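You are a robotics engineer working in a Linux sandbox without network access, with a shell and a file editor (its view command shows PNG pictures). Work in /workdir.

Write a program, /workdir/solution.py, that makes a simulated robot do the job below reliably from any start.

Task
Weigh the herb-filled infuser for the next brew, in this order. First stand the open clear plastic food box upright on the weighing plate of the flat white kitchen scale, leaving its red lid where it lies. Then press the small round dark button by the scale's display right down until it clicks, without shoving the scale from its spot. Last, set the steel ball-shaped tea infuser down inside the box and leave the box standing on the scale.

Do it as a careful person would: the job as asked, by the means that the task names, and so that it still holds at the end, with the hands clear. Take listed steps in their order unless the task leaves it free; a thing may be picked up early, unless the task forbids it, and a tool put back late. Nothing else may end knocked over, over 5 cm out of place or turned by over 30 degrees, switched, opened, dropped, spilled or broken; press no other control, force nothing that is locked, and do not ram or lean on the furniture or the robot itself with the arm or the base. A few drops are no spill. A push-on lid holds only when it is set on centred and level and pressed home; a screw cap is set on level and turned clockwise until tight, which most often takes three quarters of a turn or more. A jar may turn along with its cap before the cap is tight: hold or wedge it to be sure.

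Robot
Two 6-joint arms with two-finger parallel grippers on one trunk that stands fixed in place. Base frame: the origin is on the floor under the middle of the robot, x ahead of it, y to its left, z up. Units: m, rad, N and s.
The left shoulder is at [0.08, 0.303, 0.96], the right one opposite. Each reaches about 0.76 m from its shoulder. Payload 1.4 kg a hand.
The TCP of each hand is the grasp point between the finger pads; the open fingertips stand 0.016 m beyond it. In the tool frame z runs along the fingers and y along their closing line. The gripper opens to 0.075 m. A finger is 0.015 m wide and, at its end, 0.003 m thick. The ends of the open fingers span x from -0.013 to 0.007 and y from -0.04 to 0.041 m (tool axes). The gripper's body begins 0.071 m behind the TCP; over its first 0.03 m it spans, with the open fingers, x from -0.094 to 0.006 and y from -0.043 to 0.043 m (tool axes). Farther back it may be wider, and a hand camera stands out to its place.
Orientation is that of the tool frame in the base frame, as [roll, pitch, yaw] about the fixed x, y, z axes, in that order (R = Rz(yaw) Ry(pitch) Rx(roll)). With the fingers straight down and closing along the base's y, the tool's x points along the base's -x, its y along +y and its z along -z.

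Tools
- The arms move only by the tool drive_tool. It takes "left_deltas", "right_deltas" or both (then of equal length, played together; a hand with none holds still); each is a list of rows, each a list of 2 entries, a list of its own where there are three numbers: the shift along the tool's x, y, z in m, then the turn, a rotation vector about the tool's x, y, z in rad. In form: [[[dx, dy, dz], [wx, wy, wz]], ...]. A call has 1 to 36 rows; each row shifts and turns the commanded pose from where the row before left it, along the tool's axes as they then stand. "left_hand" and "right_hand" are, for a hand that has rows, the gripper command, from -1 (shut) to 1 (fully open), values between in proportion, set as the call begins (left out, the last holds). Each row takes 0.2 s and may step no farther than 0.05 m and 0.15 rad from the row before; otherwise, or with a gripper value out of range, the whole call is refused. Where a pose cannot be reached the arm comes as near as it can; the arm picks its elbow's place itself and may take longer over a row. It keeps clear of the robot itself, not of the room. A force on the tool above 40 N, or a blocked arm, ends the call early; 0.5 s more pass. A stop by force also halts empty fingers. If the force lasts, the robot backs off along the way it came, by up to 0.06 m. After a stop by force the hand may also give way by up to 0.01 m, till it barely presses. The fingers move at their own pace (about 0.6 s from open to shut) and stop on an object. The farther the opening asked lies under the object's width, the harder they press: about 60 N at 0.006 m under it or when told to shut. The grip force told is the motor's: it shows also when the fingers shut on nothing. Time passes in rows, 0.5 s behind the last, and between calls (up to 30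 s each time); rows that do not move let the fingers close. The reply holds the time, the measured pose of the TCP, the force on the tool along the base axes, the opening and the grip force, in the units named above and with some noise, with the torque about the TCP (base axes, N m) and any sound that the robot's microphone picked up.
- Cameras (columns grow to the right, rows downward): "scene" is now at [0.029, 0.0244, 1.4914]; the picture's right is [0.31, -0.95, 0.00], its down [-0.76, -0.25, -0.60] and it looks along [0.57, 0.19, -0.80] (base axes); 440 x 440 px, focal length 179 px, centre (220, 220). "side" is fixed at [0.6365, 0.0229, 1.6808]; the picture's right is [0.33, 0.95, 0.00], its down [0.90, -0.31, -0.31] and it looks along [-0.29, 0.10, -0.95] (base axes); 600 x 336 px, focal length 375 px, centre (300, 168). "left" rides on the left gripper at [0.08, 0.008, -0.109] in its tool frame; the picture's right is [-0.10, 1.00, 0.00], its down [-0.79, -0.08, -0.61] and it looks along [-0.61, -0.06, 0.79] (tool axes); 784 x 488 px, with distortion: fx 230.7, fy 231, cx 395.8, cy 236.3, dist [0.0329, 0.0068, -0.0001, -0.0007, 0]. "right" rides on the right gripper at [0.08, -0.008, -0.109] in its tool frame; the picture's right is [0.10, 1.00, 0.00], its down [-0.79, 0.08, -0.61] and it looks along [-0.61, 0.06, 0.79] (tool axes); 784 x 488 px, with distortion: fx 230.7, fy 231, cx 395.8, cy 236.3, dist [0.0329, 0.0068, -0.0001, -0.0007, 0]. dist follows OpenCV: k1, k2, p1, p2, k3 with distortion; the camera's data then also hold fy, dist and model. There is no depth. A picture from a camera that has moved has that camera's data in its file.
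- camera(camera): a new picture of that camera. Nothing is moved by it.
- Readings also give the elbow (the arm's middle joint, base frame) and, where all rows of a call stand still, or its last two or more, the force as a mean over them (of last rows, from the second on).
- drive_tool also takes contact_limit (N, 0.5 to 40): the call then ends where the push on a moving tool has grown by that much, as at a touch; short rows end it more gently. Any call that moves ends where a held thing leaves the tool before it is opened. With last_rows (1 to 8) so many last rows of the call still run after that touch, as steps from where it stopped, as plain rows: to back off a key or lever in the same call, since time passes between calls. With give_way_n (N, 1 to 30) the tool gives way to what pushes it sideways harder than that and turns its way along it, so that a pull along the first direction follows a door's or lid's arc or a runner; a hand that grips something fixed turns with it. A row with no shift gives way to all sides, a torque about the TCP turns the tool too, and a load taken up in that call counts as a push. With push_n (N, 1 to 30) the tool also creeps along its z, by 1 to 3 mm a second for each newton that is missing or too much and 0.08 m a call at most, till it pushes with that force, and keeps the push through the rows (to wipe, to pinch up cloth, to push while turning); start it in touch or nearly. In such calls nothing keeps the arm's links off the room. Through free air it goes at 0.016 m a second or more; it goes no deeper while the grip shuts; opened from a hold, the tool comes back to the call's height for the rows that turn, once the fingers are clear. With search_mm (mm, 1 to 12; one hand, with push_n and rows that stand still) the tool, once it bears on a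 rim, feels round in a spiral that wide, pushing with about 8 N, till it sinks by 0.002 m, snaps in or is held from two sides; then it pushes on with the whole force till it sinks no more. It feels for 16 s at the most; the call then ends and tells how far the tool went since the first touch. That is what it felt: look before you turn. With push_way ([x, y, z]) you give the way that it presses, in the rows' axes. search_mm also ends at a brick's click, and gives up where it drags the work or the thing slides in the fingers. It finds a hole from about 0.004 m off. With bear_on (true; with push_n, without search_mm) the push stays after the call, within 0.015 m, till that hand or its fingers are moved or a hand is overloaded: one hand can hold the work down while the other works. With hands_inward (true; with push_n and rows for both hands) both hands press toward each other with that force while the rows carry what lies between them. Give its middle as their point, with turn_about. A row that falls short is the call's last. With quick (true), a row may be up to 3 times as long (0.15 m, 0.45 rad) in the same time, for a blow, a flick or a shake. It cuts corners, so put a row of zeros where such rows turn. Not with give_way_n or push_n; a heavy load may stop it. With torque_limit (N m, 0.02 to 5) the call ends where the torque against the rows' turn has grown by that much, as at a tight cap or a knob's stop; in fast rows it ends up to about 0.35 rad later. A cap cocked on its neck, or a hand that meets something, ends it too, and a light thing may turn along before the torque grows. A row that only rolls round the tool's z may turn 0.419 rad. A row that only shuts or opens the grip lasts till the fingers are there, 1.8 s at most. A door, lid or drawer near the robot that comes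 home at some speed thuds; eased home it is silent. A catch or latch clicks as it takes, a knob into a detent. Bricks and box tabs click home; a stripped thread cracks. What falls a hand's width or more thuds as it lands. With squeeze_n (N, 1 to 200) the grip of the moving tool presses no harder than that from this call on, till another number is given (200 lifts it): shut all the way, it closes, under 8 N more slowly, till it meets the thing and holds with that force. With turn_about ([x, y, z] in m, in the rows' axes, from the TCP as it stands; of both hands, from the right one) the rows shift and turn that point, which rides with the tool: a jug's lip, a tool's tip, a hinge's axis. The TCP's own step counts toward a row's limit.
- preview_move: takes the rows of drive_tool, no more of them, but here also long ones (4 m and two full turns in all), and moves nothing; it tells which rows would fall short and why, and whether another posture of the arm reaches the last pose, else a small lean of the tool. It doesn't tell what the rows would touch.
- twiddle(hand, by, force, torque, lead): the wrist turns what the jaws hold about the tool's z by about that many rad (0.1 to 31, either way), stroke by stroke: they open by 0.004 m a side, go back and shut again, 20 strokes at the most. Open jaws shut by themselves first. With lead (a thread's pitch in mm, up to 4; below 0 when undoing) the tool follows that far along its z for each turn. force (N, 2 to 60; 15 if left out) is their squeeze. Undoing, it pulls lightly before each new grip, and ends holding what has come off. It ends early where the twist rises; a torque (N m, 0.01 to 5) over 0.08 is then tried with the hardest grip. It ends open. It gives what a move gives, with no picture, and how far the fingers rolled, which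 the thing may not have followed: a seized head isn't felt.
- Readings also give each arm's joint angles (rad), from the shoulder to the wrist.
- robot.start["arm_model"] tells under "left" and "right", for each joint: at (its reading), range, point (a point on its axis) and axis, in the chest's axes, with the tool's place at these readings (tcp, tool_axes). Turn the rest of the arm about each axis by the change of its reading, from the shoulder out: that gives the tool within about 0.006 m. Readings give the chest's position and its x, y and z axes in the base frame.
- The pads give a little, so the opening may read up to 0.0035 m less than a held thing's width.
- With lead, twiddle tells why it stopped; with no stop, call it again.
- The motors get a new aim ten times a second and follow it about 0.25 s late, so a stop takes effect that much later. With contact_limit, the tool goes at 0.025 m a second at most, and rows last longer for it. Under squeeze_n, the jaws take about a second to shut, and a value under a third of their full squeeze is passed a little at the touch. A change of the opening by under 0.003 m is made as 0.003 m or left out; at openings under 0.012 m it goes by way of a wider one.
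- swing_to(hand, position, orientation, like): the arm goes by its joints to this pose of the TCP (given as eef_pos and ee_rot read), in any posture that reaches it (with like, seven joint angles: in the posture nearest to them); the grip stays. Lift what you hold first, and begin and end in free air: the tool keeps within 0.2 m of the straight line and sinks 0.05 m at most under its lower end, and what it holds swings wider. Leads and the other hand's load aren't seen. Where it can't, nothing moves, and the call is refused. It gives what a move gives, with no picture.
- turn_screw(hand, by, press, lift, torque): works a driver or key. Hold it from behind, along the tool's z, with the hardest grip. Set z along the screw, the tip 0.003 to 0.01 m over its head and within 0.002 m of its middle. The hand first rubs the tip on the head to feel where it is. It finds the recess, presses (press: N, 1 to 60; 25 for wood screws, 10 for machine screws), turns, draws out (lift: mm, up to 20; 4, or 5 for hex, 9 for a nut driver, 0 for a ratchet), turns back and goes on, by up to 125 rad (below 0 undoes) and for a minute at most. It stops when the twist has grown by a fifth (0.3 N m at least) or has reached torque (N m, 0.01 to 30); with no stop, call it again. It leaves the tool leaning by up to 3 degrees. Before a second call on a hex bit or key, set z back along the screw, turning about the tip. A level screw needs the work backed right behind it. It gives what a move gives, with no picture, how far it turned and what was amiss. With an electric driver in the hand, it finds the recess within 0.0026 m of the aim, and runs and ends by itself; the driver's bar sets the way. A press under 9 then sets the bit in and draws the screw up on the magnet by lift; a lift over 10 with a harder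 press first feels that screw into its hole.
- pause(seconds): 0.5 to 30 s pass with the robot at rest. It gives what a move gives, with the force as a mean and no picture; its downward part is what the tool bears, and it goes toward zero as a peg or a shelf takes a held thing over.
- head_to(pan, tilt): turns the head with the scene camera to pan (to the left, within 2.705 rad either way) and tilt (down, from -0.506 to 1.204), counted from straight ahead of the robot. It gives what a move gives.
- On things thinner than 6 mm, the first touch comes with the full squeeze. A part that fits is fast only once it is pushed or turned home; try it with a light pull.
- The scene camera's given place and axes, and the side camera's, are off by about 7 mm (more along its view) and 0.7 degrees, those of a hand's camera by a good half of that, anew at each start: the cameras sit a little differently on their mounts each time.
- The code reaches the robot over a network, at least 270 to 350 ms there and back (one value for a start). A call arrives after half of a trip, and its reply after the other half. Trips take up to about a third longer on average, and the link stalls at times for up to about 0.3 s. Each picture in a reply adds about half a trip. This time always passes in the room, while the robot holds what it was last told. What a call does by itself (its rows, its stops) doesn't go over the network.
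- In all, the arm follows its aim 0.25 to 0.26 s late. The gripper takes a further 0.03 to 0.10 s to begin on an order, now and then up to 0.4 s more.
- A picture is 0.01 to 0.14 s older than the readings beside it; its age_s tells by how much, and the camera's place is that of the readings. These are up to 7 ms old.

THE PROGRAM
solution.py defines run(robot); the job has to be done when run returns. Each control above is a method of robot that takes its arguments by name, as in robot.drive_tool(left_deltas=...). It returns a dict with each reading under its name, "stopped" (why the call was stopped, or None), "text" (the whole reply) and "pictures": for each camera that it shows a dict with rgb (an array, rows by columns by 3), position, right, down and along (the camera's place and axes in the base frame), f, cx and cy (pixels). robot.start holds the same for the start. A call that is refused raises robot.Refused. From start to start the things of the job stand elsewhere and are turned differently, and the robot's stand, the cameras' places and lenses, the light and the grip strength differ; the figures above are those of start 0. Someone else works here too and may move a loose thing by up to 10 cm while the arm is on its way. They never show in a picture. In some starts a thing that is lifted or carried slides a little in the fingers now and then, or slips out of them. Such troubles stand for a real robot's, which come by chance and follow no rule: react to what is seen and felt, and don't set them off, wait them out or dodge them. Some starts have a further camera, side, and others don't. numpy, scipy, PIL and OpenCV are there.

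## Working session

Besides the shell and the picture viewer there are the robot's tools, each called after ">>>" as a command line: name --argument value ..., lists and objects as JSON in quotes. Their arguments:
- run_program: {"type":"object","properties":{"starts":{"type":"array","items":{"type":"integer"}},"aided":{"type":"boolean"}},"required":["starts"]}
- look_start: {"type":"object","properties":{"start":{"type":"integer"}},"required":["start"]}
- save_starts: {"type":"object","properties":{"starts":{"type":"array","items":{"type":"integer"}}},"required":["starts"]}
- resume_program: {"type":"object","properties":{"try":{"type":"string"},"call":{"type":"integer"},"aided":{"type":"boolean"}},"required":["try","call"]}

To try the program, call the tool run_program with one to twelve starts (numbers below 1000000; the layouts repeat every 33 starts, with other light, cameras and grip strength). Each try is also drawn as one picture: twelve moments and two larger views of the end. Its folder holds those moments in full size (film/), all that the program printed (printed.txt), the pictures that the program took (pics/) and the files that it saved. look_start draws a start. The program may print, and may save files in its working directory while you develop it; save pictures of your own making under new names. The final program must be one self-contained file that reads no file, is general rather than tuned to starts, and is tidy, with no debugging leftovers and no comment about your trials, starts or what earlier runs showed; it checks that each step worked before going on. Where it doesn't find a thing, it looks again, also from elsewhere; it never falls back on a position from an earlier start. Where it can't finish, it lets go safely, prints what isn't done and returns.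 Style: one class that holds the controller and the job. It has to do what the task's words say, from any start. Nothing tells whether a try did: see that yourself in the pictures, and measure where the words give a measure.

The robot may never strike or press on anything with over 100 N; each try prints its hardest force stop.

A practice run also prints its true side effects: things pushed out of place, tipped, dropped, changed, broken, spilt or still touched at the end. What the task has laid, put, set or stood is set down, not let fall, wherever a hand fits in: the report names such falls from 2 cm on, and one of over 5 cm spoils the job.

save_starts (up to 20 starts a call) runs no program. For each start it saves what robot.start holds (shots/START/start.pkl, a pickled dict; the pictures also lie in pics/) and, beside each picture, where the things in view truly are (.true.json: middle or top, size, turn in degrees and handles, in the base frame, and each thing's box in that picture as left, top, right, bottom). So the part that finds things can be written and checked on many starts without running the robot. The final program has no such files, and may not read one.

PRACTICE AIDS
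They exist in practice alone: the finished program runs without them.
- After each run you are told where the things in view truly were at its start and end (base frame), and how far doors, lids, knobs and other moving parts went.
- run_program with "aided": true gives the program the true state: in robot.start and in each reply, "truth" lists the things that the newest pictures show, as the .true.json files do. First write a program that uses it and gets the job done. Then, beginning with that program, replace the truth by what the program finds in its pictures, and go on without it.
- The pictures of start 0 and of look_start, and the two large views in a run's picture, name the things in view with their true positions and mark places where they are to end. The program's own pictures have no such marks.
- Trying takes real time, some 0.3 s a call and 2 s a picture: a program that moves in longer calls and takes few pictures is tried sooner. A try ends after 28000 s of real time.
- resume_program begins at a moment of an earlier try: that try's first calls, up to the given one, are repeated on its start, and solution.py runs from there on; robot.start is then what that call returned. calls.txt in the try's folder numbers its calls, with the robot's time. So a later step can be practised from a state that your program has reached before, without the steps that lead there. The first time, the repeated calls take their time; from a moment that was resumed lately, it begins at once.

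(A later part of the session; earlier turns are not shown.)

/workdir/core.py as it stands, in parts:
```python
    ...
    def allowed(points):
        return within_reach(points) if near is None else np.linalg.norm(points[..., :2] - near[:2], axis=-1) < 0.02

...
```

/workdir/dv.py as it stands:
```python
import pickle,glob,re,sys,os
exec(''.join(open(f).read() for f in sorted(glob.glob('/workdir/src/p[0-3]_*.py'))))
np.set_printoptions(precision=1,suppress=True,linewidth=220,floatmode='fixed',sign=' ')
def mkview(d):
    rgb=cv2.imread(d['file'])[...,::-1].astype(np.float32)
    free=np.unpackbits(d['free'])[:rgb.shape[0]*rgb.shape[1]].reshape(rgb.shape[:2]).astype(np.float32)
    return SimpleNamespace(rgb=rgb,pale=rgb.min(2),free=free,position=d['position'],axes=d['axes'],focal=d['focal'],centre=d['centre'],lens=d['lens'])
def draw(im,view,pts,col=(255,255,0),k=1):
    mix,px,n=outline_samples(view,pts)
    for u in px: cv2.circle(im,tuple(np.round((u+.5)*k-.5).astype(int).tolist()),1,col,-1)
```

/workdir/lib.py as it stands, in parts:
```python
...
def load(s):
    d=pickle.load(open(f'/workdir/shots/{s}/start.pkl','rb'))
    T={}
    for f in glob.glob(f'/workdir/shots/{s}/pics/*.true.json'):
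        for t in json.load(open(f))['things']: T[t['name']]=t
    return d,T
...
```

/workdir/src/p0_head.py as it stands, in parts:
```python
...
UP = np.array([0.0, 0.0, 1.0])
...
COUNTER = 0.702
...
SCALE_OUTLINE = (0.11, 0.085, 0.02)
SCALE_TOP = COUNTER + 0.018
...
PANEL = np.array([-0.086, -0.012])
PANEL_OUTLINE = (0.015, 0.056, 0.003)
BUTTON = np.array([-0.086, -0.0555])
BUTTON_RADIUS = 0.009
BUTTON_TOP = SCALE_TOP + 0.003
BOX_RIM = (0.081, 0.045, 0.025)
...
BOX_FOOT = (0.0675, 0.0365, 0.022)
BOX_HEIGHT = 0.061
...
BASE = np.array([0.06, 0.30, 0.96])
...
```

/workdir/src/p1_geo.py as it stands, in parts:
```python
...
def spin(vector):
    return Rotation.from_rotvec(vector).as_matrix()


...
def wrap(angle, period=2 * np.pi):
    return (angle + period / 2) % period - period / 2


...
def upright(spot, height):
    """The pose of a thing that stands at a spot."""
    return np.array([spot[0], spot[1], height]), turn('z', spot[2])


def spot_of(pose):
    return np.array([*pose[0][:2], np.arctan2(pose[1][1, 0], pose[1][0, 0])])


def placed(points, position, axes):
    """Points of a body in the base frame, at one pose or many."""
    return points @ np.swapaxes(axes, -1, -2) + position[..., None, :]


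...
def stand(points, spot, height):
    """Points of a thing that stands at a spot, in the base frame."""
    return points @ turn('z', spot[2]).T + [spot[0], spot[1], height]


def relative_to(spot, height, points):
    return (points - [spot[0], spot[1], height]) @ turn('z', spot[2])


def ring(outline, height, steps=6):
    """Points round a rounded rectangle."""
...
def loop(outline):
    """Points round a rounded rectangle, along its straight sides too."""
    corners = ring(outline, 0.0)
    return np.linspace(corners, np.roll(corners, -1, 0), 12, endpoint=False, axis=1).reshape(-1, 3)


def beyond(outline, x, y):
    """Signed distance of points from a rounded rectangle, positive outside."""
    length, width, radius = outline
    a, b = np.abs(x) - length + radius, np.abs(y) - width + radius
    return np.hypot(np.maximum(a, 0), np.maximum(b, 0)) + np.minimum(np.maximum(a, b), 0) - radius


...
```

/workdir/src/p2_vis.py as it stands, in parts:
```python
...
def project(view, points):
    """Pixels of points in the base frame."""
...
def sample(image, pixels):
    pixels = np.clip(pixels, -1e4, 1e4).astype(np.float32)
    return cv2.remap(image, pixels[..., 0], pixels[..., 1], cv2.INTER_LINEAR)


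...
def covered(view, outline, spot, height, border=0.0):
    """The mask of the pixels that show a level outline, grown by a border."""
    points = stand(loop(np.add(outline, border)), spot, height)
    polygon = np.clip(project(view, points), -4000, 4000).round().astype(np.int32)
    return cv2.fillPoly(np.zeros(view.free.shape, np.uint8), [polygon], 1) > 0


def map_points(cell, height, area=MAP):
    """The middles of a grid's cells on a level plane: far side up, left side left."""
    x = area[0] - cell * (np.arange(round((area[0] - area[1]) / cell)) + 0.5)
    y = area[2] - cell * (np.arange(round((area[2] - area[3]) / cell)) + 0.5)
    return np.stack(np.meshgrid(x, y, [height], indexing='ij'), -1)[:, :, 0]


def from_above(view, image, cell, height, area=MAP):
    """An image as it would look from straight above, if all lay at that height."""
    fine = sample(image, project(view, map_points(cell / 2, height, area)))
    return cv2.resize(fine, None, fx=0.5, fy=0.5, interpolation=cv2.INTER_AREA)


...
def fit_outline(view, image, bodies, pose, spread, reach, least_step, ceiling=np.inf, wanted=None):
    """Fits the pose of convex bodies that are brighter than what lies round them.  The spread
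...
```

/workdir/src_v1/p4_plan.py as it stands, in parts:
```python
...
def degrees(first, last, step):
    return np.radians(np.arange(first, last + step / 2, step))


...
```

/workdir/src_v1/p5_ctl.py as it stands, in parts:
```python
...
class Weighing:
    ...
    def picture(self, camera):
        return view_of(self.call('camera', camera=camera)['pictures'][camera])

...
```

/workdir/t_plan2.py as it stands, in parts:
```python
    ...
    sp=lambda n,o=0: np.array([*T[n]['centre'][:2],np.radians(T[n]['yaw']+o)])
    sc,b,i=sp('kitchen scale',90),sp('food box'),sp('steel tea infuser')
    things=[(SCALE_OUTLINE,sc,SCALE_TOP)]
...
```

```bash
cd /workdir; cat > src/p3_find.py <<'EOF'


# ---------------------------------------------------------------- finding the things

def body(*rings):
    return np.vstack([ring(outline, height) for outline, height in rings])


def disc(radius):
    return radius, radius, radius


BOX_BODY = body((BOX_RIM, BOX_HEIGHT - 0.0005), (BOX_RIM, BOX_HEIGHT - 0.0035), (BOX_FOOT, 0.004))
SCALE_BODY = body((SCALE_OUTLINE, 0.0175), (SCALE_OUTLINE, 0.015))
BUTTON_BODY = body((disc(BUTTON_RADIUS), 0.0025), (disc(BUTTON_RADIUS), 0.0))
# The ball's lower half mirrors the cloth; what shows is its bright cap.
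BALL_CAP = body((disc(0.019), 0.026), (disc(0.014), 0.035), (disc(0.014), 0.021))


def on_scale(scale, place):
    """The spot of a place that is given in the scale's own frame."""
    return np.append(stand(np.append(place, 0), scale, 0)[:2], scale[2])


def brightness(view):
    """How pale the cloth is in a picture, and how pale white is."""
    pixels = project(view, map_points(0.01, COUNTER, (0.95, 0.38, 0.5, -0.5)))
    colours = sample(view.rgb, pixels)[sample(view.free, pixels) > 0.99]
    if len(colours) < 100:
        colours = view.rgb.reshape(-1, 3)
    cloth = np.percentile(colours.min(1), 35)
    return cloth, max(np.percentile(colours.min(1), 98), WHITE_TO_CLOTH * np.median(colours.max(1)), cloth + 60)


def against_background(view, scale):
    """The view with an image (contrast) in which clear plastic and steel stand out bright: by
    being paler than the cloth, or darker than the white scale.  It runs from 0 to about 1.
    The scale's edge and its display and button count as not seen."""
    cloth, white = brightness(view)
    contrast, free = (view.pale - cloth) / (white - cloth), view.free.copy()
    if scale is not None:
        border = 0.003 + 1.0 * np.linalg.norm(upright(scale, SCALE_TOP)[0] - view.position) / view.focal[0]
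        top = covered(view, SCALE_OUTLINE, scale, SCALE_TOP, -border)
        free[covered(view, SCALE_OUTLINE, scale, SCALE_TOP, border) & ~top] = 0
        free[covered(view, PANEL_OUTLINE, on_scale(scale, PANEL), SCALE_TOP, border - 0.003)] = 0
        if (free[top] > 0).any():
            contrast[top] = 2 * (1 - view.pale[top] / np.percentile(view.pale[top & (free > 0)], 85))
    return SimpleNamespace(**{**vars(view), 'contrast': contrast.astype(np.float32), 'free': free})


def likely_spots(view, image, outline, height, allowed, count, least=0.2):
    """The spots where an outline, level at that height, best holds the image's bright
    part and has a dark band round it; allowed tells where on the counter to search."""
    cell = 0.006
    points = map_points(cell, height)
    top = from_above(view, np.dstack([image * view.free, view.free]), cell, height)
    half = int((np.hypot(*outline[:2]) + 0.02) / cell)
    x, y = -cell * np.mgrid[-half:half + 1, -half:half + 1]
    headings = [0.0] if outline[0] == outline[1] else np.arange(18) * np.pi / 18
    scores = []
    for heading in headings:
        out = beyond(outline, x * np.cos(heading) + y * np.sin(heading), y * np.cos(heading) - x * np.sin(heading))
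        means = []
        for part in (out < -0.003, (out > 0.005) & (out < 0.02)):
            total = cv2.filter2D(top, -1, (part / part.sum()).astype(np.float32), borderType=cv2.BORDER_CONSTANT)
            means.append((total[..., 0] / np.maximum(total[..., 1], 0.05), total[..., 1]))
        (inside, seen), (round_it, _) = means
        scores.append((inside - round_it) * np.minimum(1, seen / 0.7) * allowed(points))
    scores = np.array(scores)
    spots = []
    for _ in range(count):
        k, i, j = np.unravel_index(scores.argmax(), scores.shape)
        if scores[k, i, j] < least:
            break
        spots.append(np.array([*points[i, j, :2], headings[k]]))
        scores[:, max(i - 4, 0):i + 5, max(j - 4, 0):j + 5] = 0
    return spots


def fit_thing(view, image, points, pose, doubt, least_step, ceiling=np.inf, loose=0.0):
    """Fits the pose of a body that lies within doubt of the given one.  Loose, from 0 to 1,
    tells how far its height and lean are in doubt too."""
    reach = doubt * view.focal[0] / np.linalg.norm(placed(points, *pose).mean(0) - view.position)
    spread = [2 * doubt, 2 * doubt, 0.01 * loose, 0.1 * loose, 0.1 * loose, 0.3]
    return fit_outline(view, image, [points], pose, spread, reach, least_step, ceiling)


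def within_reach(points):
    x, y = points[..., 0], np.abs(points[..., 1])
    return (np.hypot(x - BASE[0], y - BASE[1]) < 0.76) & (y < 0.55)


def best_fit(fits, least_match, least_seen=0.35):
    fits = [fit for fit in fits if fit.match >= least_match and fit.seen >= least_seen]
    return max(fits, key=lambda fit: fit.match * fit.seen ** 0.3).pose if fits else None


def find_scale(view, near=None):
    """The scale's spot, heading away from the display; None if it isn't in the picture."""
    if near is None:
        cloth, white = brightness(view)
        image = np.clip(((view.pale - cloth) / (white - cloth) - 0.5) / 0.2, 0, 1).astype(np.float32)
        spots = likely_spots(view, image, SCALE_OUTLINE, SCALE_TOP, within_reach, 2)
    else:
        spots = [near]
    pose = best_fit([fit_thing(view, view.pale, SCALE_BODY, upright(spot, COUNTER), 0.012, 25) for spot in spots], 0.6, 0.3)
    if pose is None or near is not None:
        return pose and spot_of(pose)
    ends = [spot_of(pose), spot_of(pose) + [0, 0, np.pi]]
    panels = [view.pale[covered(view, PANEL_OUTLINE, on_scale(end, PANEL), SCALE_TOP, -0.004) & (view.free > 0)]
              for end in ends]
    if min(map(len, panels)) < 10:
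        return None
    return ends[np.argmin([np.percentile(panel, 10) for panel in panels])]


def find_button(view, scale):
    """The middle of the button's top, or None."""
    fit = fit_thing(view, -view.pale, BUTTON_BODY, upright(on_scale(scale, BUTTON), SCALE_TOP), 0.005, 25)
    pose = best_fit([fit], 0.75, 0.4)
    return pose and np.append(pose[0][:2], BUTTON_TOP)


def resting(spot, scale):
    """The pose in which the box rests at a spot: on the cloth, on the scale or across its edge."""
    foot = loop(BOX_FOOT)
    over_scale = beyond(SCALE_OUTLINE, *relative_to(scale, 0, stand(foot, spot, 0)).T[:2]) < -0.005
    ground = np.where(over_scale, SCALE_TOP, COUNTER)
    along, across, height = linprog([0, 0, 1], -(foot + UP), -ground, bounds=(None, None)).x
    position, axes = upright(spot, height)
    return position, axes @ spin([across, -along, 0])


def lean_of(pose):
    return np.arccos(np.clip(pose[1][2, 2], -1, 1))


def fit_box(view, pose, doubt, loose):
    return fit_thing(view, view.contrast, BOX_BODY, pose, doubt, 0.05, 0.62, loose)


def find_box(view, scale, near=None, loose=0.0):
    """The box's pose, or None."""
    view = against_background(view, scale)
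    if near is not None:
        return best_fit([fit_box(view, near, 0.012, max(loose, lean_of(near) > 0.03))], 0.65, 0.25)
    film = np.clip((view.contrast - 0.08) / 0.2, 0, 1)
    fits = []
    for spot in likely_spots(view, film, BOX_RIM, COUNTER + 0.8 * BOX_HEIGHT, within_reach, 4):
        fit = fit_box(view, resting(spot, scale), 0.014, 0.0)
        fits.append(fit_box(view, resting(spot_of(fit.pose), scale), 0.007, 0.0))
    return best_fit(fits, 0.65)
EOF
cat >> src/p0_head.py <<'EOF'
WHITE_TO_CLOTH = 1.5
EOF
cat >> dv.py <<'EOF'
def mapfix(V):
    """truth -> map: similarity fitted at the scale"""
    v=mkview(V[0]); sc=find_scale(v); T=V[0]['T']['kitchen scale']
    dy=wrap(sc[2]-np.radians(T['yaw']+90)); c=np.array(T['centre'][:2])
    return sc,lambda t:np.r_[sc[:2]+np.array(t['centre'][:2])-c,np.radians(t['yaw'])]
EOF
cat > t_box.py <<'EOF'
from dv import *
rng=np.random.default_rng(0)
for f in sorted(glob.glob(sys.argv[1])):
    V=pickle.load(open(f,'rb')); sc,fix=mapfix(V); out=[]; ims=[]; rat=[]
    for i,d in enumerate(V):
        t=d['T'].get('food box')
        if t is None: continue
        v=mkview(d); a=against_background(v,sc)
        top=covered(v,SCALE_OUTLINE,sc,SCALE_TOP,-.01)&(v.free>0)
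        pixels = project(v, map_points(0.01, COUNTER, (0.95, 0.38, 0.5, -0.5))); col=sample(v.rgb,pixels)[sample(v.free,pixels)>.99]
        if top.sum()>500: rat.append(np.percentile(v.pale[top],85)/np.median(col.max(1)))
        s=fix(t); z=t['centre'][2]-.030
        p0=upright(s+rng.normal(size=3)*[.004,.004,.04],z)
        fit=fit_box(a,p0,.012,1.0*(t['tilt']>0))
        e=spot_of(fit.pose)-s
        out.append('%d%s s%.2f m%.2f (%.0f %.0f %.0f)'%(i,d['cam'][0],fit.seen,fit.match,e[0]*1000,e[1]*1000,np.degrees(e[2])) if fit.seen>.1 else '')
        if fit.seen>.25 and fit.match<.7 and d['cam']!='scene':
            im=cv2.cvtColor(np.clip(a.contrast*200+40,0,255).astype(np.uint8),cv2.COLOR_GRAY2BGR); im[a.free<.5,1:]=0
            draw(im,v,placed(BOX_BODY,*fit.pose),(0,255,255)); cv2.putText(im,f[6:-4]+' %d'%i,(5,30),0,1,(0,255,0),2); cv2.imwrite('v/bad_%s_%02d.png'%(f[2:-4],i),im)
    print(f,'white ratio',np.round(np.percentile(rat,[0,20,50,80,100]),2).tolist(),' | '.join(o for o in out if o))
EOF
rm -f v/bad_*; python3 t_box.py 'v/006*.pkl'; ls v/bad_* | wc -l
```

```text
v/006_start1.pkl white ratio [0.58, 1.34, 1.6, 1.68, 2.18] 0s s1.00 m1.00 (-1 -1 -1) | 1l s0.57 m0.98 (-1 -0 0) | 2l s0.88 m0.71 (0 -0 0) | 3l s0.90 m0.76 (-5 -1 0) | 4l s0.82 m0.74 (-4 -0 1) | 5l s0.82 m0.75 (-5 0 1) | 6l s0.79 m0.71 (1 0 1) | 7l s0.78 m0.71 (1 1 2) | 8l s0.79 m0.75 (2 2 -0) | 9l s0.87 m0.56 (-5 5 0) | 10l s0.85 m0.78 (-5 2 1) | 11s s0.75 m0.97 (-6 -2 4) | 12r s0.81 m0.67 (-4 0 1) | 13r s0.33 m0.53 (-1 -4 0) | 14r s0.31 m0.49 (-8 -11 -10) | 15r s0.21 m0.62 (-7 -8 -6) | 16r s0.21 m0.67 (-7 -5 -2) | 17r s0.21 m0.70 (-7 -4 -0) | 18r s0.22 m0.73 (-6 -4 -0) | 19r s0.37 m0.40 (11 -5 3) | 20r s0.20 m0.83 (1 -4 4) | 23r s0.15 m1.00 (-0 -2 3) | 24r s0.61 m0.24 (3 0 -3) | 25r s0.38 m0.41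 (-9 -4 6) | 26r s0.65 m0.54 (1 -2 5) | 27r s0.64 m0.59 (-3 -3 7) | 28r s0.86 m0.25 (-7 3 3) | 29s s0.74 m0.97 (-2 9 2)
v/006_start11.pkl white ratio [1.31, 1.46, 1.7, 1.75, 2.19] 0s s1.00 m1.00 (4 -0 1) | 1l s0.39 m0.99 (0 -1 -0) | 2l s0.57 m0.75 (-1 -0 1) | 3l s0.57 m0.58 (-2 1 -2) | 4l s0.83 m0.56 (-2 10 8) | 5l s0.36 m0.79 (-10 -8 -0) | 6l s0.75 m0.77 (-2 1 1) | 7l s0.85 m0.60 (-12 -2 -15) | 8l s0.81 m0.64 (-3 -0 -5) | 9l s0.82 m0.40 (-2 2 -3) | 10l s0.74 m0.50 (0 1 -1) | 11s s0.33 m1.00 (-7 6 -2) | 12r s0.72 m0.78 (-2 -1 0) | 13r s0.46 m0.71 (-0 -1 5) | 14r s0.30 m0.79 (-2 -2 6) | 15r s0.20 m0.82 (1 3 14) | 16r s0.25 m0.69 (-5 -1 2) | 17r s0.25 m0.85 (-2 -2 6) | 18r s0.24 m0.83 (-2 -2 5) | 19r s0.82 m0.75 (-1 1 -3) | 20r s0.57 m0.56 (-4 -2 0) | 21r s0.45 m0.65 (-2 -1 17) | 22r s0.43 m0.74 (-3 -1 16) | 23r s0.71 m0.82 (-4 -1 -0) | 24r s0.83 m0.67 (-2 1 -0) | 25r s0.86 m0.72 (-4 0 -0) | 26r s0.70 m0.59 (-1 0 -1) | 27r s0.70 m0.61 (-2 -0 -1) | 28r s0.91 m0.71 (-1 2 -3) | 29s s0.33 m0.93 (-8 5 -4)
v/006_start15.pkl white ratio [1.26, 1.37, 1.59, 1.81, 2.08] 0s s1.00 m0.98 (2 2 -1) | 1l s0.45 m0.69 (-2 2 0) | 2l s0.86 m0.74 (-1 0 -0) | 3l s0.88 m0.68 (0 0 -0) | 4l s0.80 m0.73 (0 -1 -1) | 5l s0.61 m0.78 (-1 0 -2) | 6l s0.80 m0.62 (4 -1 -0) | 7l s0.70 m0.41 (-5 5 1) | 8l s0.79 m0.56 (-3 -1 -1) | 9l s0.89 m0.42 (-5 1 2) | 10l s0.89 m0.54 (-5 5 -7) | 11s s0.78 m0.83 (-2 -3 1) | 12r s0.76 m0.67 (-4 1 1) | 13r s0.41 m0.57 (2 2 -2) | 14r s0.34 m0.59 (0 3 -1) | 15r s0.21 m0.79 (15 2 -0) | 16r s0.21 m0.84 (21 1 1) | 17r s0.21 m0.82 (20 1 1) | 18r s0.21 m0.74 (21 1 1) | 19r s0.16 m0.95 (7 0 2) | 24r s0.71 m0.59 (1 1 -1) | 25r s0.63 m0.34 (1 -1 0) | 26r s0.60 m0.50 (0 3 -6) | 27r s0.59 m0.45 (-2 -2 -1) | 28r s0.87 m0.39 (-2 2 -2) | 29s s0.80 m0.73 (-1 -3 1)
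v/006_start3.pkl white ratio [1.27, 1.4, 1.62, 1.75, 1.97] 0s s1.00 m0.94 (-4 1 1) | 1l s0.29 m0.86 (-2 -1 -0) | 2l s0.57 m0.87 (-1 1 1) | 3l s0.60 m0.74 (2 -5 -5) | 4l s0.53 m0.69 (-3 -4 -1) | 5l s0.71 m0.85 (-5 11 14) | 6l s0.79 m0.63 (-3 -1 -8) | 7l s0.82 m0.69 (-5 4 2) | 8l s0.80 m0.83 (-5 4 -4) | 9l s0.78 m0.63 (-3 -2 -1) | 10l s0.70 m0.67 (5 2 4) | 11s s0.50 m0.96 (-7 3 1) | 12r s0.68 m0.76 (0 1 -2) | 13r s0.34 m0.72 (-1 -0 2) | 14r s0.30 m0.81 (-1 -1 2) | 15r s0.30 m0.75 (-1 -0 3) | 16r s0.30 m0.76 (-1 -0 4) | 17r s0.30 m0.73 (-1 -0 4) | 18r s0.30 m0.70 (-1 0 4) | 19r s0.23 m0.64 (4 -3 -2) | 23r s0.20 m0.45 (2 -5 1) | 24r s0.86 m0.60 (0 -0 0) | 25r s0.75 m0.63 (2 -3 3) | 26r s0.53 m0.71 (2 -3 3) | 27r s0.48 m0.62 (2 -1 0) | 28r s0.83 m0.59 (1 -0 0) | 29s s0.60 m1.00 (-7 0 2)
v/006_start6.pkl white ratio [1.24, 1.32, 1.56, 1.7, 2.25] 0s s1.00 m0.98 (1 -5 1) | 1l s0.41 m0.57 (-1 2 -3) | 2l s0.44 m0.41 (2 -4 -1) | 3l s0.90 m0.37 (1 2 -1) | 4l s0.85 m0.56 (6 -1 -1) | 5l s0.83 m0.68 (-2 -3 -2) | 6l s0.42 m0.42 (-7 5 7) | 7l s0.75 m0.58 (7 11 9) | 8l s0.65 m0.76 (-7 -1 -5) | 9l s0.69 m0.52 (-7 -8 -13) | 10l s0.67 m0.52 (1 -5 -9) | 11s s0.45 m1.00 (-7 -4 2) | 12r s0.82 m0.49 (3 -2 5) | 13r s0.51 m0.70 (-2 -6 -1) | 14r s0.55 m0.37 (1 3 0) | 15r s0.42 m0.43 (1 2 -3) | 16r s0.43 m0.48 (2 3 -22) | 17r s0.44 m0.47 (1 4 -24) | 18r s0.43 m0.47 (1 4 -23) | 19r s0.32 m0.97 (-3 -2 0) | 23r s0.13 m1.00 (-6 -5 -5) | 24r s0.42 m0.23 (-1 0 -4) | 25r s0.49 m0.38 (7 -2 -4) | 26r s0.81 m0.34 (5 -0 -5) | 27r s0.71 m0.43 (4 -4 4) | 28r s0.78 m0.33 (6 -1 -3) | 29s s0.32 m0.83 (-7 -3 2)
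v/006_start9.pkl white ratio [1.4, 1.46, 1.63, 1.75, 2.1] 0s s1.00 m0.92 (-1 3 1) | 1l s0.93 m0.82 (-2 3 1) | 2l s0.65 m0.86 (-2 2 1) | 3l s0.88 m0.36 (-1 2 -6) | 4l s0.82 m0.66 (2 6 3) | 5l s0.83 m0.63 (-1 3 6) | 6l s0.78 m0.59 (-11 -5 -12) | 7l s0.81 m0.73 (1 6 4) | 8l s0.82 m0.63 (-6 3 -1) | 9l s0.82 m0.37 (4 -9 5) | 10l s0.73 m0.47 (3 1 -3) | 11s s0.39 m1.00 (-4 -3 2) | 12r s0.68 m0.80 (0 -1 -1) | 13r s0.37 m0.78 (-2 -4 -0) | 14r s0.37 m0.77 (-2 -4 0) | 15r s0.39 m0.69 (-3 -4 1) | 16r s0.38 m0.74 (-2 -5 1) | 17r s0.36 m0.65 (-1 -7 1) | 18r s0.37 m0.65 (-1 -7 0) | 19r s0.67 m0.72 (1 -2 -2) | 20r s0.45 m0.53 (-1 -3 -0) | 21r s0.32 m0.43 (-2 -6 -1) | 22r s0.45 m0.69 (13 2 -28) | 23r s0.59 m0.61 (-1 -2 1) | 24r s0.69 m0.84 (1 -1 0) | 25r s0.87 m0.82 (-2 -0 1) | 26r s0.84 m0.80 (-4 -0 0) | 27r s0.77 m0.78 (-2 -1 3) | 28r s0.88 m0.76 (1 -0 -1) | 29s s0.41 m0.86 (-4 -2 1)
79
```

```bash
cd /workdir; python3 - <<'EOF'
import cv2,numpy as np
fs='start6_01 start6_02 start6_12 start9_03 start9_10 start15_24 start15_28 start3_24 start11_10 start1_12 start9_06 start15_07'.split()
ims=[cv2.resize(cv2.imread(f'v/bad_006_{f}.png')[:380],None,fx=.66,fy=.66,interpolation=cv2.INTER_AREA) for f in fs]
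cv2.imwrite('v/a.png',np.vstack([np.hstack(ims[i:i+3]) for i in range(0,12,3)]))
EOF
```

```text
(no output)
```

View /workdir/v/a.png

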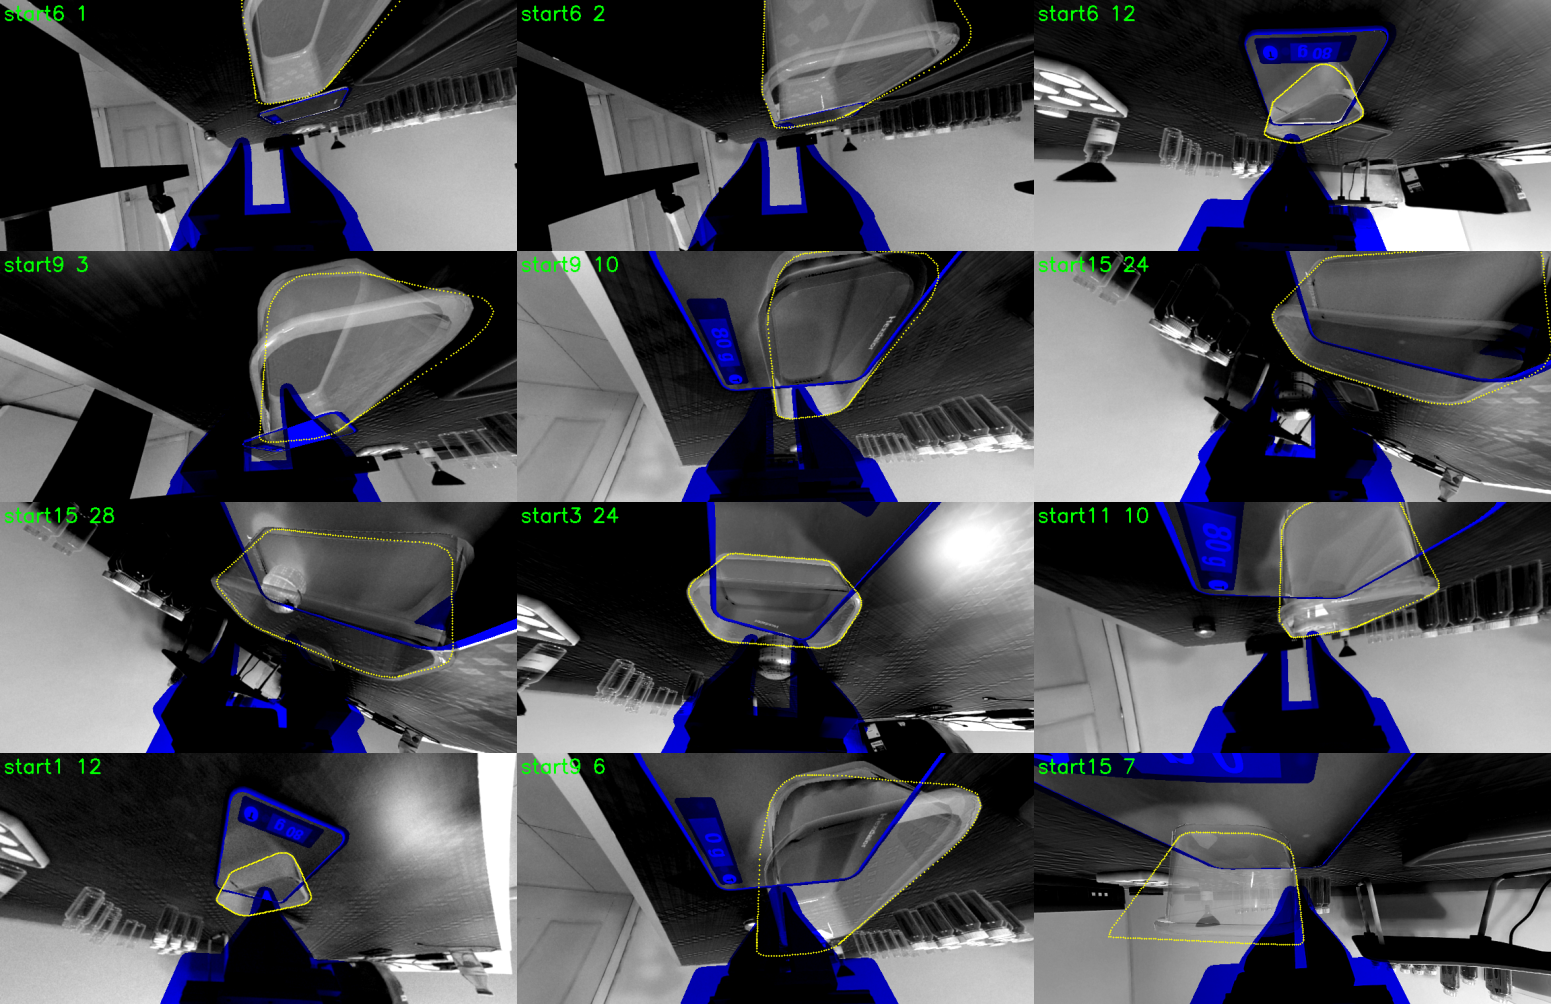

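```bash
cd /workdir; ls; ls src; wc -l src/*; cat src/p0_head.py src/p1_geo.py
```

```text
base.py
core.py
dv.py
exp0.py
grid.py
lib.py
mk.sh
mont.py
pics
reg.py
rp.py
runs
shots
solution.py
src
src_v1
start0
summ.py
t_box.py
t_cal.py
t_coarse.py
t_collect.py
t_fing.py
t_fing2.py
t_model.py
t_model2.py
t_model3.py
t_plan.py
t_plan2.py
t_servo.py
t_shape.py
t_shape2.py
t_shape3.py
v
p0_head.py
p1_geo.py
p2_vis.py
p3_find.py
p4_plan.py
p5_ctl.py
x_job0.py
x_job1.py
z_dev.py
   81 src/p0_head.py
  188 src/p1_geo.py
  211 src/p2_vis.py
  152 src/p3_find.py
  181 src/p4_plan.py
  128 src/p5_ctl.py
  125 src/x_job0.py
   24 src/x_job1.py
   39 src/z_dev.py
 1129 total
"""Weigh a tea infuser: box onto the scale, tare, infuser into the box.

The head camera's picture of the patterned cloth serves as a map.  Every
picture of a hand camera is matched against that map, which tells where the
hand truly is, and the things are found by fitting their outlines.  Lengths
are in m, angles in rad; a pose is a pair (position, 3 x 3 axes) and a spot is
(x, y, heading) on the counter.
"""
from types import SimpleNamespace

import cv2
import numpy as np
from scipy.linalg import block_diag
from scipy.optimize import least_squares, linprog
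from scipy.spatial.transform import Rotation

UP = np.array([0.0, 0.0, 1.0])

# The counter, and the part of it that is mapped (far and near x, left and right y).
COUNTER = 0.702
MAP = (1.05, 0.21, 0.72, -0.72)
# Matching goes from coarse to fine: cell size, half patch and search in cells, tolerance.
MATCH_STAGES = ((0.006, 8, 8, 0.005), (0.003, 12, 5, 0.002), (0.003, 12, 3, 0.001))

# The things.  An outline is (half length, half width, corner radius).
SCALE_OUTLINE = (0.11, 0.085, 0.02)
SCALE_TOP = COUNTER + 0.018
PLATE = np.array([0.018, 0.0])
PLATE_HALF = np.array([0.070, 0.073])
PANEL = np.array([-0.086, -0.012])
PANEL_OUTLINE = (0.015, 0.056, 0.003)
BUTTON = np.array([-0.086, -0.0555])
BUTTON_RADIUS = 0.009
BUTTON_TOP = SCALE_TOP + 0.003
BOX_RIM = (0.081, 0.045, 0.025)
BOX_MOUTH = (0.075, 0.0395, 0.02)
BOX_FOOT = (0.0675, 0.0365, 0.022)
BOX_HEIGHT = 0.061
BOX_FLOOR = 0.0045
BALL_RADIUS = 0.0225
BALL_HEIGHT = 0.037
LID_OUTLINE = (0.083, 0.048, 0.025)
LID_HEIGHT = 0.036

# The arm: links, and the limits of shoulder, elbow bend and the three wrist joints.
SIDE = {'left': 1.0, 'right': -1.0}
BASE = np.array([0.06, 0.30, 0.96])
SHOULDER, UPPER_ARM, FOREARM, WRIST = 0.02, 0.264, 0.2523, 0.074
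WRIST_TO_TCP = np.array([0.0438, 0.0, 0.1663])
PITCH_ZERO = 0.24
LOW = np.array([-1.53, -1.0, -1.53, -1.53, -2.05])
HIGH = np.array([2.05, 2.80, 1.53, 1.53, 2.05])
# The joints read wrong by about this much, but so that the TCP is nearly right in mid workspace.
JOINT_DOUBT = np.array([0.015, 0.015, 0.02, 0.07, 0.04, 0.07])
WORK_MIDDLE = (0.45, 0.25, 0.80)

# The hand.  A finger's sections are (z, x of its slanted back, thickness).
FULL_OPENING = 0.075
FINGER_EDGE = 0.006
FINGER = np.array([[0.016, -0.005, 0.0025], [0.0, -0.0185, 0.0058], [-0.02, -0.032, 0.009],
                   [-0.043, -0.050, 0.019], [-0.055, -0.070, 0.024], [-0.066, -0.095, 0.026]])
FINGER_POINTS = 2 * 21 * 4
PALM = np.array([[-0.095, -0.043, -0.090], [0.006, 0.043, -0.062]])
NECK = np.array([[-0.075, -0.030, -0.140], [-0.014, 0.030, -0.090]])
CAMERA_STALK = np.array([[-0.014, -0.012, -0.122], [0.065, 0.012, -0.108]])
CAMERA_BODY = np.array([[0.065, -0.026, -0.135], [0.105, 0.026, -0.098]])

# The job.
PARK = (0.24, 0.52, 0.99)
HEAD_TILT = 0.95
SAFE_HEIGHT = COUNTER + 0.10
BOX_OPENING = 0.04
BOX_GRIP_DEPTH = 0.012
BOX_DRAFT = 0.06
BOX_SQUEEZE = 20
CARRY_HEIGHT = 0.04
BALL_SQUEEZE = 25
BALL_IN_HAND = np.array([-0.001, 0.0, 0.007])
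BALL_RELEASE_OPENING = 0.054
PRESS_POINT = np.array([0.004, 0.0, 0.016])
WHITE_TO_CLOTH = 1.5


# ---------------------------------------------------------------- geometry

def turn(axis, angle):
    """Rotation matrices about 'x', 'y' or 'z' for an array of angles."""
    angle = np.asarray(angle, float)
    i, j = {'x': (1, 2), 'y': (2, 0), 'z': (0, 1)}[axis]
    matrix = np.zeros(angle.shape + (3, 3)) + np.eye(3)
    matrix[..., i, i] = matrix[..., j, j] = np.cos(angle)
    matrix[..., j, i] = np.sin(angle)
    matrix[..., i, j] = -np.sin(angle)
    return matrix


def spin(vector):
    return Rotation.from_rotvec(vector).as_matrix()


def spin_of(matrix):
    return Rotation.from_matrix(matrix).as_rotvec()


def wrap(angle, period=2 * np.pi):
    return (angle + period / 2) % period - period / 2


def damped(miss):
    """Residuals under which outliers count for little."""
    return np.sign(miss) * np.sqrt(np.log1p(miss ** 2))


def pointing(heading, tilt, roll=0.0):
    """Tool axes with the fingers down, leant by tilt so that they point toward heading."""
    return turn('z', heading) @ turn('y', np.pi - np.asarray(tilt)) @ turn('z', roll)


def upright(spot, height):
    """The pose of a thing that stands at a spot."""
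    return np.array([spot[0], spot[1], height]), turn('z', spot[2])


def spot_of(pose):
    return np.array([*pose[0][:2], np.arctan2(pose[1][1, 0], pose[1][0, 0])])


def placed(points, position, axes):
    """Points of a body in the base frame, at one pose or many."""
    return points @ np.swapaxes(axes, -1, -2) + position[..., None, :]


def joined(outer, inner):
    """A pose, or many, given in the frame of an outer one."""
    return outer[0] + inner[0] @ outer[1].T, outer[1] @ inner[1]


def inverse(pose):
    return -pose[0] @ pose[1], pose[1].T


def raised(pose, height):
    return pose[0] + height * UP, pose[1]


def stand(points, spot, height):
    """Points of a thing that stands at a spot, in the base frame."""
    return points @ turn('z', spot[2]).T + [spot[0], spot[1], height]


def relative_to(spot, height, points):
    return (points - [spot[0], spot[1], height]) @ turn('z', spot[2])


def ring(outline, height, steps=6):
    """Points round a rounded rectangle."""
    length, width, radius = outline
    angle = np.concatenate([np.linspace(k, k + 1, steps) for k in range(4)]) * np.pi / 2
    x = np.repeat([1, -1, -1, 1], steps) * (length - radius) + radius * np.cos(angle)
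    y = np.repeat([1, 1, -1, -1], steps) * (width - radius) + radius * np.sin(angle)
    return np.stack([x, y, np.full_like(x, height)], -1)


def loop(outline):
    """Points round a rounded rectangle, along its straight sides too."""
    corners = ring(outline, 0.0)
    return np.linspace(corners, np.roll(corners, -1, 0), 12, endpoint=False, axis=1).reshape(-1, 3)


def beyond(outline, x, y):
    """Signed distance of points from a rounded rectangle, positive outside."""
    length, width, radius = outline
    a, b = np.abs(x) - length + radius, np.abs(y) - width + radius
    return np.hypot(np.maximum(a, 0), np.maximum(b, 0)) + np.minimum(np.maximum(a, b), 0) - radius


def block(bounds, steps=2):
    """A lattice of points that fills a block."""
    return np.stack(np.meshgrid(*np.linspace(*bounds, steps).T), -1).reshape(-1, 3)


def finger_points(opening, side, sections=FINGER):
    """The four corners of each section of a finger, in tool axes."""
    return np.array([[x, side * (opening / 2 + y), z] for z, back, thickness in sections
                     for x in (FINGER_EDGE, back) for y in (0.0, thickness)])


def hand_points(opening):
    """Points on the fingers, the palm and the camera, in tool axes."""
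    z = np.linspace(FINGER[0, 0], FINGER[-1, 0], 21)
    sections = np.stack([z] + [np.interp(-z, -FINGER[:, 0], FINGER[:, k]) for k in (1, 2)], -1)
    return np.vstack([finger_points(opening, 1, sections), finger_points(opening, -1, sections),
                      block(PALM, 4), block(CAMERA_STALK, 3), block(CAMERA_BODY, 3)])


def gap_to_box(points):
    """Distance of points, in the box's own frame, from its wall and rim."""
    x, y, z = np.moveaxis(points, -1, 0)
    taper = np.clip(1 - z / BOX_HEIGHT, 0, 1)
    inner = [mouth + taper * (foot - 0.002 - mouth) for mouth, foot in zip(BOX_MOUTH, BOX_FOOT)]
    sideways = np.maximum(-beyond(inner, x, y), beyond(BOX_RIM, x, y))
    above = z - BOX_HEIGHT
    return np.hypot(np.maximum(sideways, 0), np.maximum(above, 0)) + np.minimum(np.maximum(sideways, above), 0)


def joints_for(hand, position, axes):
    """Joint angles for TCP poses, and how much of the arm's length is left over."""
    wrist = position - axes @ WRIST_TO_TCP - BASE * [1, SIDE[hand], 1]
    yaw = np.arctan2(wrist[..., 1], wrist[..., 0])
    local = turn('z', -yaw) @ axes
    link = np.arctan2(local[..., 0, 2], local[..., 2, 2]) % (2 * np.pi)
    out = np.hypot(wrist[..., 0], wrist[..., 1]) - SHOULDER - WRIST * np.sin(link)
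    up = wrist[..., 2] - WRIST * np.cos(link)
    span = np.hypot(out, up)
    bend = np.arccos(np.clip((span ** 2 - UPPER_ARM ** 2 - FOREARM ** 2) / (2 * UPPER_ARM * FOREARM), -1, 1))
    shoulder = np.arctan2(out, up) - np.arctan2(FOREARM * np.sin(bend), UPPER_ARM + FOREARM * np.cos(bend))
    joints = np.stack([yaw, shoulder, bend, link - shoulder - bend - PITCH_ZERO,
                       -np.arcsin(np.clip(local[..., 1, 2], -1, 1)),
                       np.arctan2(local[..., 1, 0], local[..., 1, 1])], -1)
    return joints, UPPER_ARM + FOREARM - span


def pose_for(hand, joints):
    """The TCP's pose at these joint angles."""
    yaw, shoulder, bend, pitch, swing, roll = joints
    angles = np.cumsum([shoulder, bend, pitch + PITCH_ZERO])
    links = np.array([UPPER_ARM, FOREARM, WRIST])
    wrist = turn('z', yaw) @ [SHOULDER + links @ np.sin(angles), 0, links @ np.cos(angles)]
    axes = turn('z', yaw) @ turn('y', angles[2]) @ turn('x', swing) @ turn('z', roll)
    return BASE * [1, SIDE[hand], 1] + wrist + axes @ WRIST_TO_TCP, axes


def true_pose(arm, joints):
    """Where an arm's TCP truly is at these joint readings."""
    position, axes = pose_for(arm.hand, joints + arm.bias)
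    return position + arm.shift, axes @ arm.twist


def joint_readings(arm, position, axes):
    """The joint readings at which an arm's TCP is truly at these poses, and its spare length."""
    joints, spare = joints_for(arm.hand, position - arm.shift, axes @ arm.twist.T)
    return joints - arm.bias, spare


def reach_margin(arm, position, axes):
    """How far poses lie within the arm's range; 0.1 rad at a joint counts as 0.015 m."""
    joints, spare = joint_readings(arm, position, axes)
    play = np.minimum(joints[..., 1:] - LOW, HIGH - joints[..., 1:]).min(-1)
    return np.minimum(spare, 0.15 * play)


def calibrate(arm, joints, pose):
    """Takes in that the TCP was truly at this pose at these joint readings.  The joints'
    offsets are fitted to all such sightings, and the newest is then met exactly."""
    arm.sightings = [old for old in arm.sightings if np.abs(old[0] - joints).max() > 0.1] + [(joints, pose)]
    middle = np.array(WORK_MIDDLE) * [1, SIDE[arm.hand], 1]
    at_middle = joints_for(arm.hand, middle, pointing(0.0, 0.0))[0]

    def misses(value):
        bias, shift = value[:6], value[6:]
        rows = [bias / JOINT_DOUBT, (pose_for(arm.hand, at_middle + bias)[0] + shift - middle) / 0.012]
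        for reading, (position, axes) in arm.sightings:
            place, turned = pose_for(arm.hand, reading + bias)
            rows += [(place + shift - position) / 0.002, spin_of(turned @ axes.T) / 0.008]
        return np.concatenate(rows)

    arm.bias = least_squares(misses, np.zeros(9), x_scale=0.01).x[:6]
    position, axes = pose_for(arm.hand, joints + arm.bias)
    arm.shift, arm.twist = pose[0] - position, axes.T @ pose[1]
```

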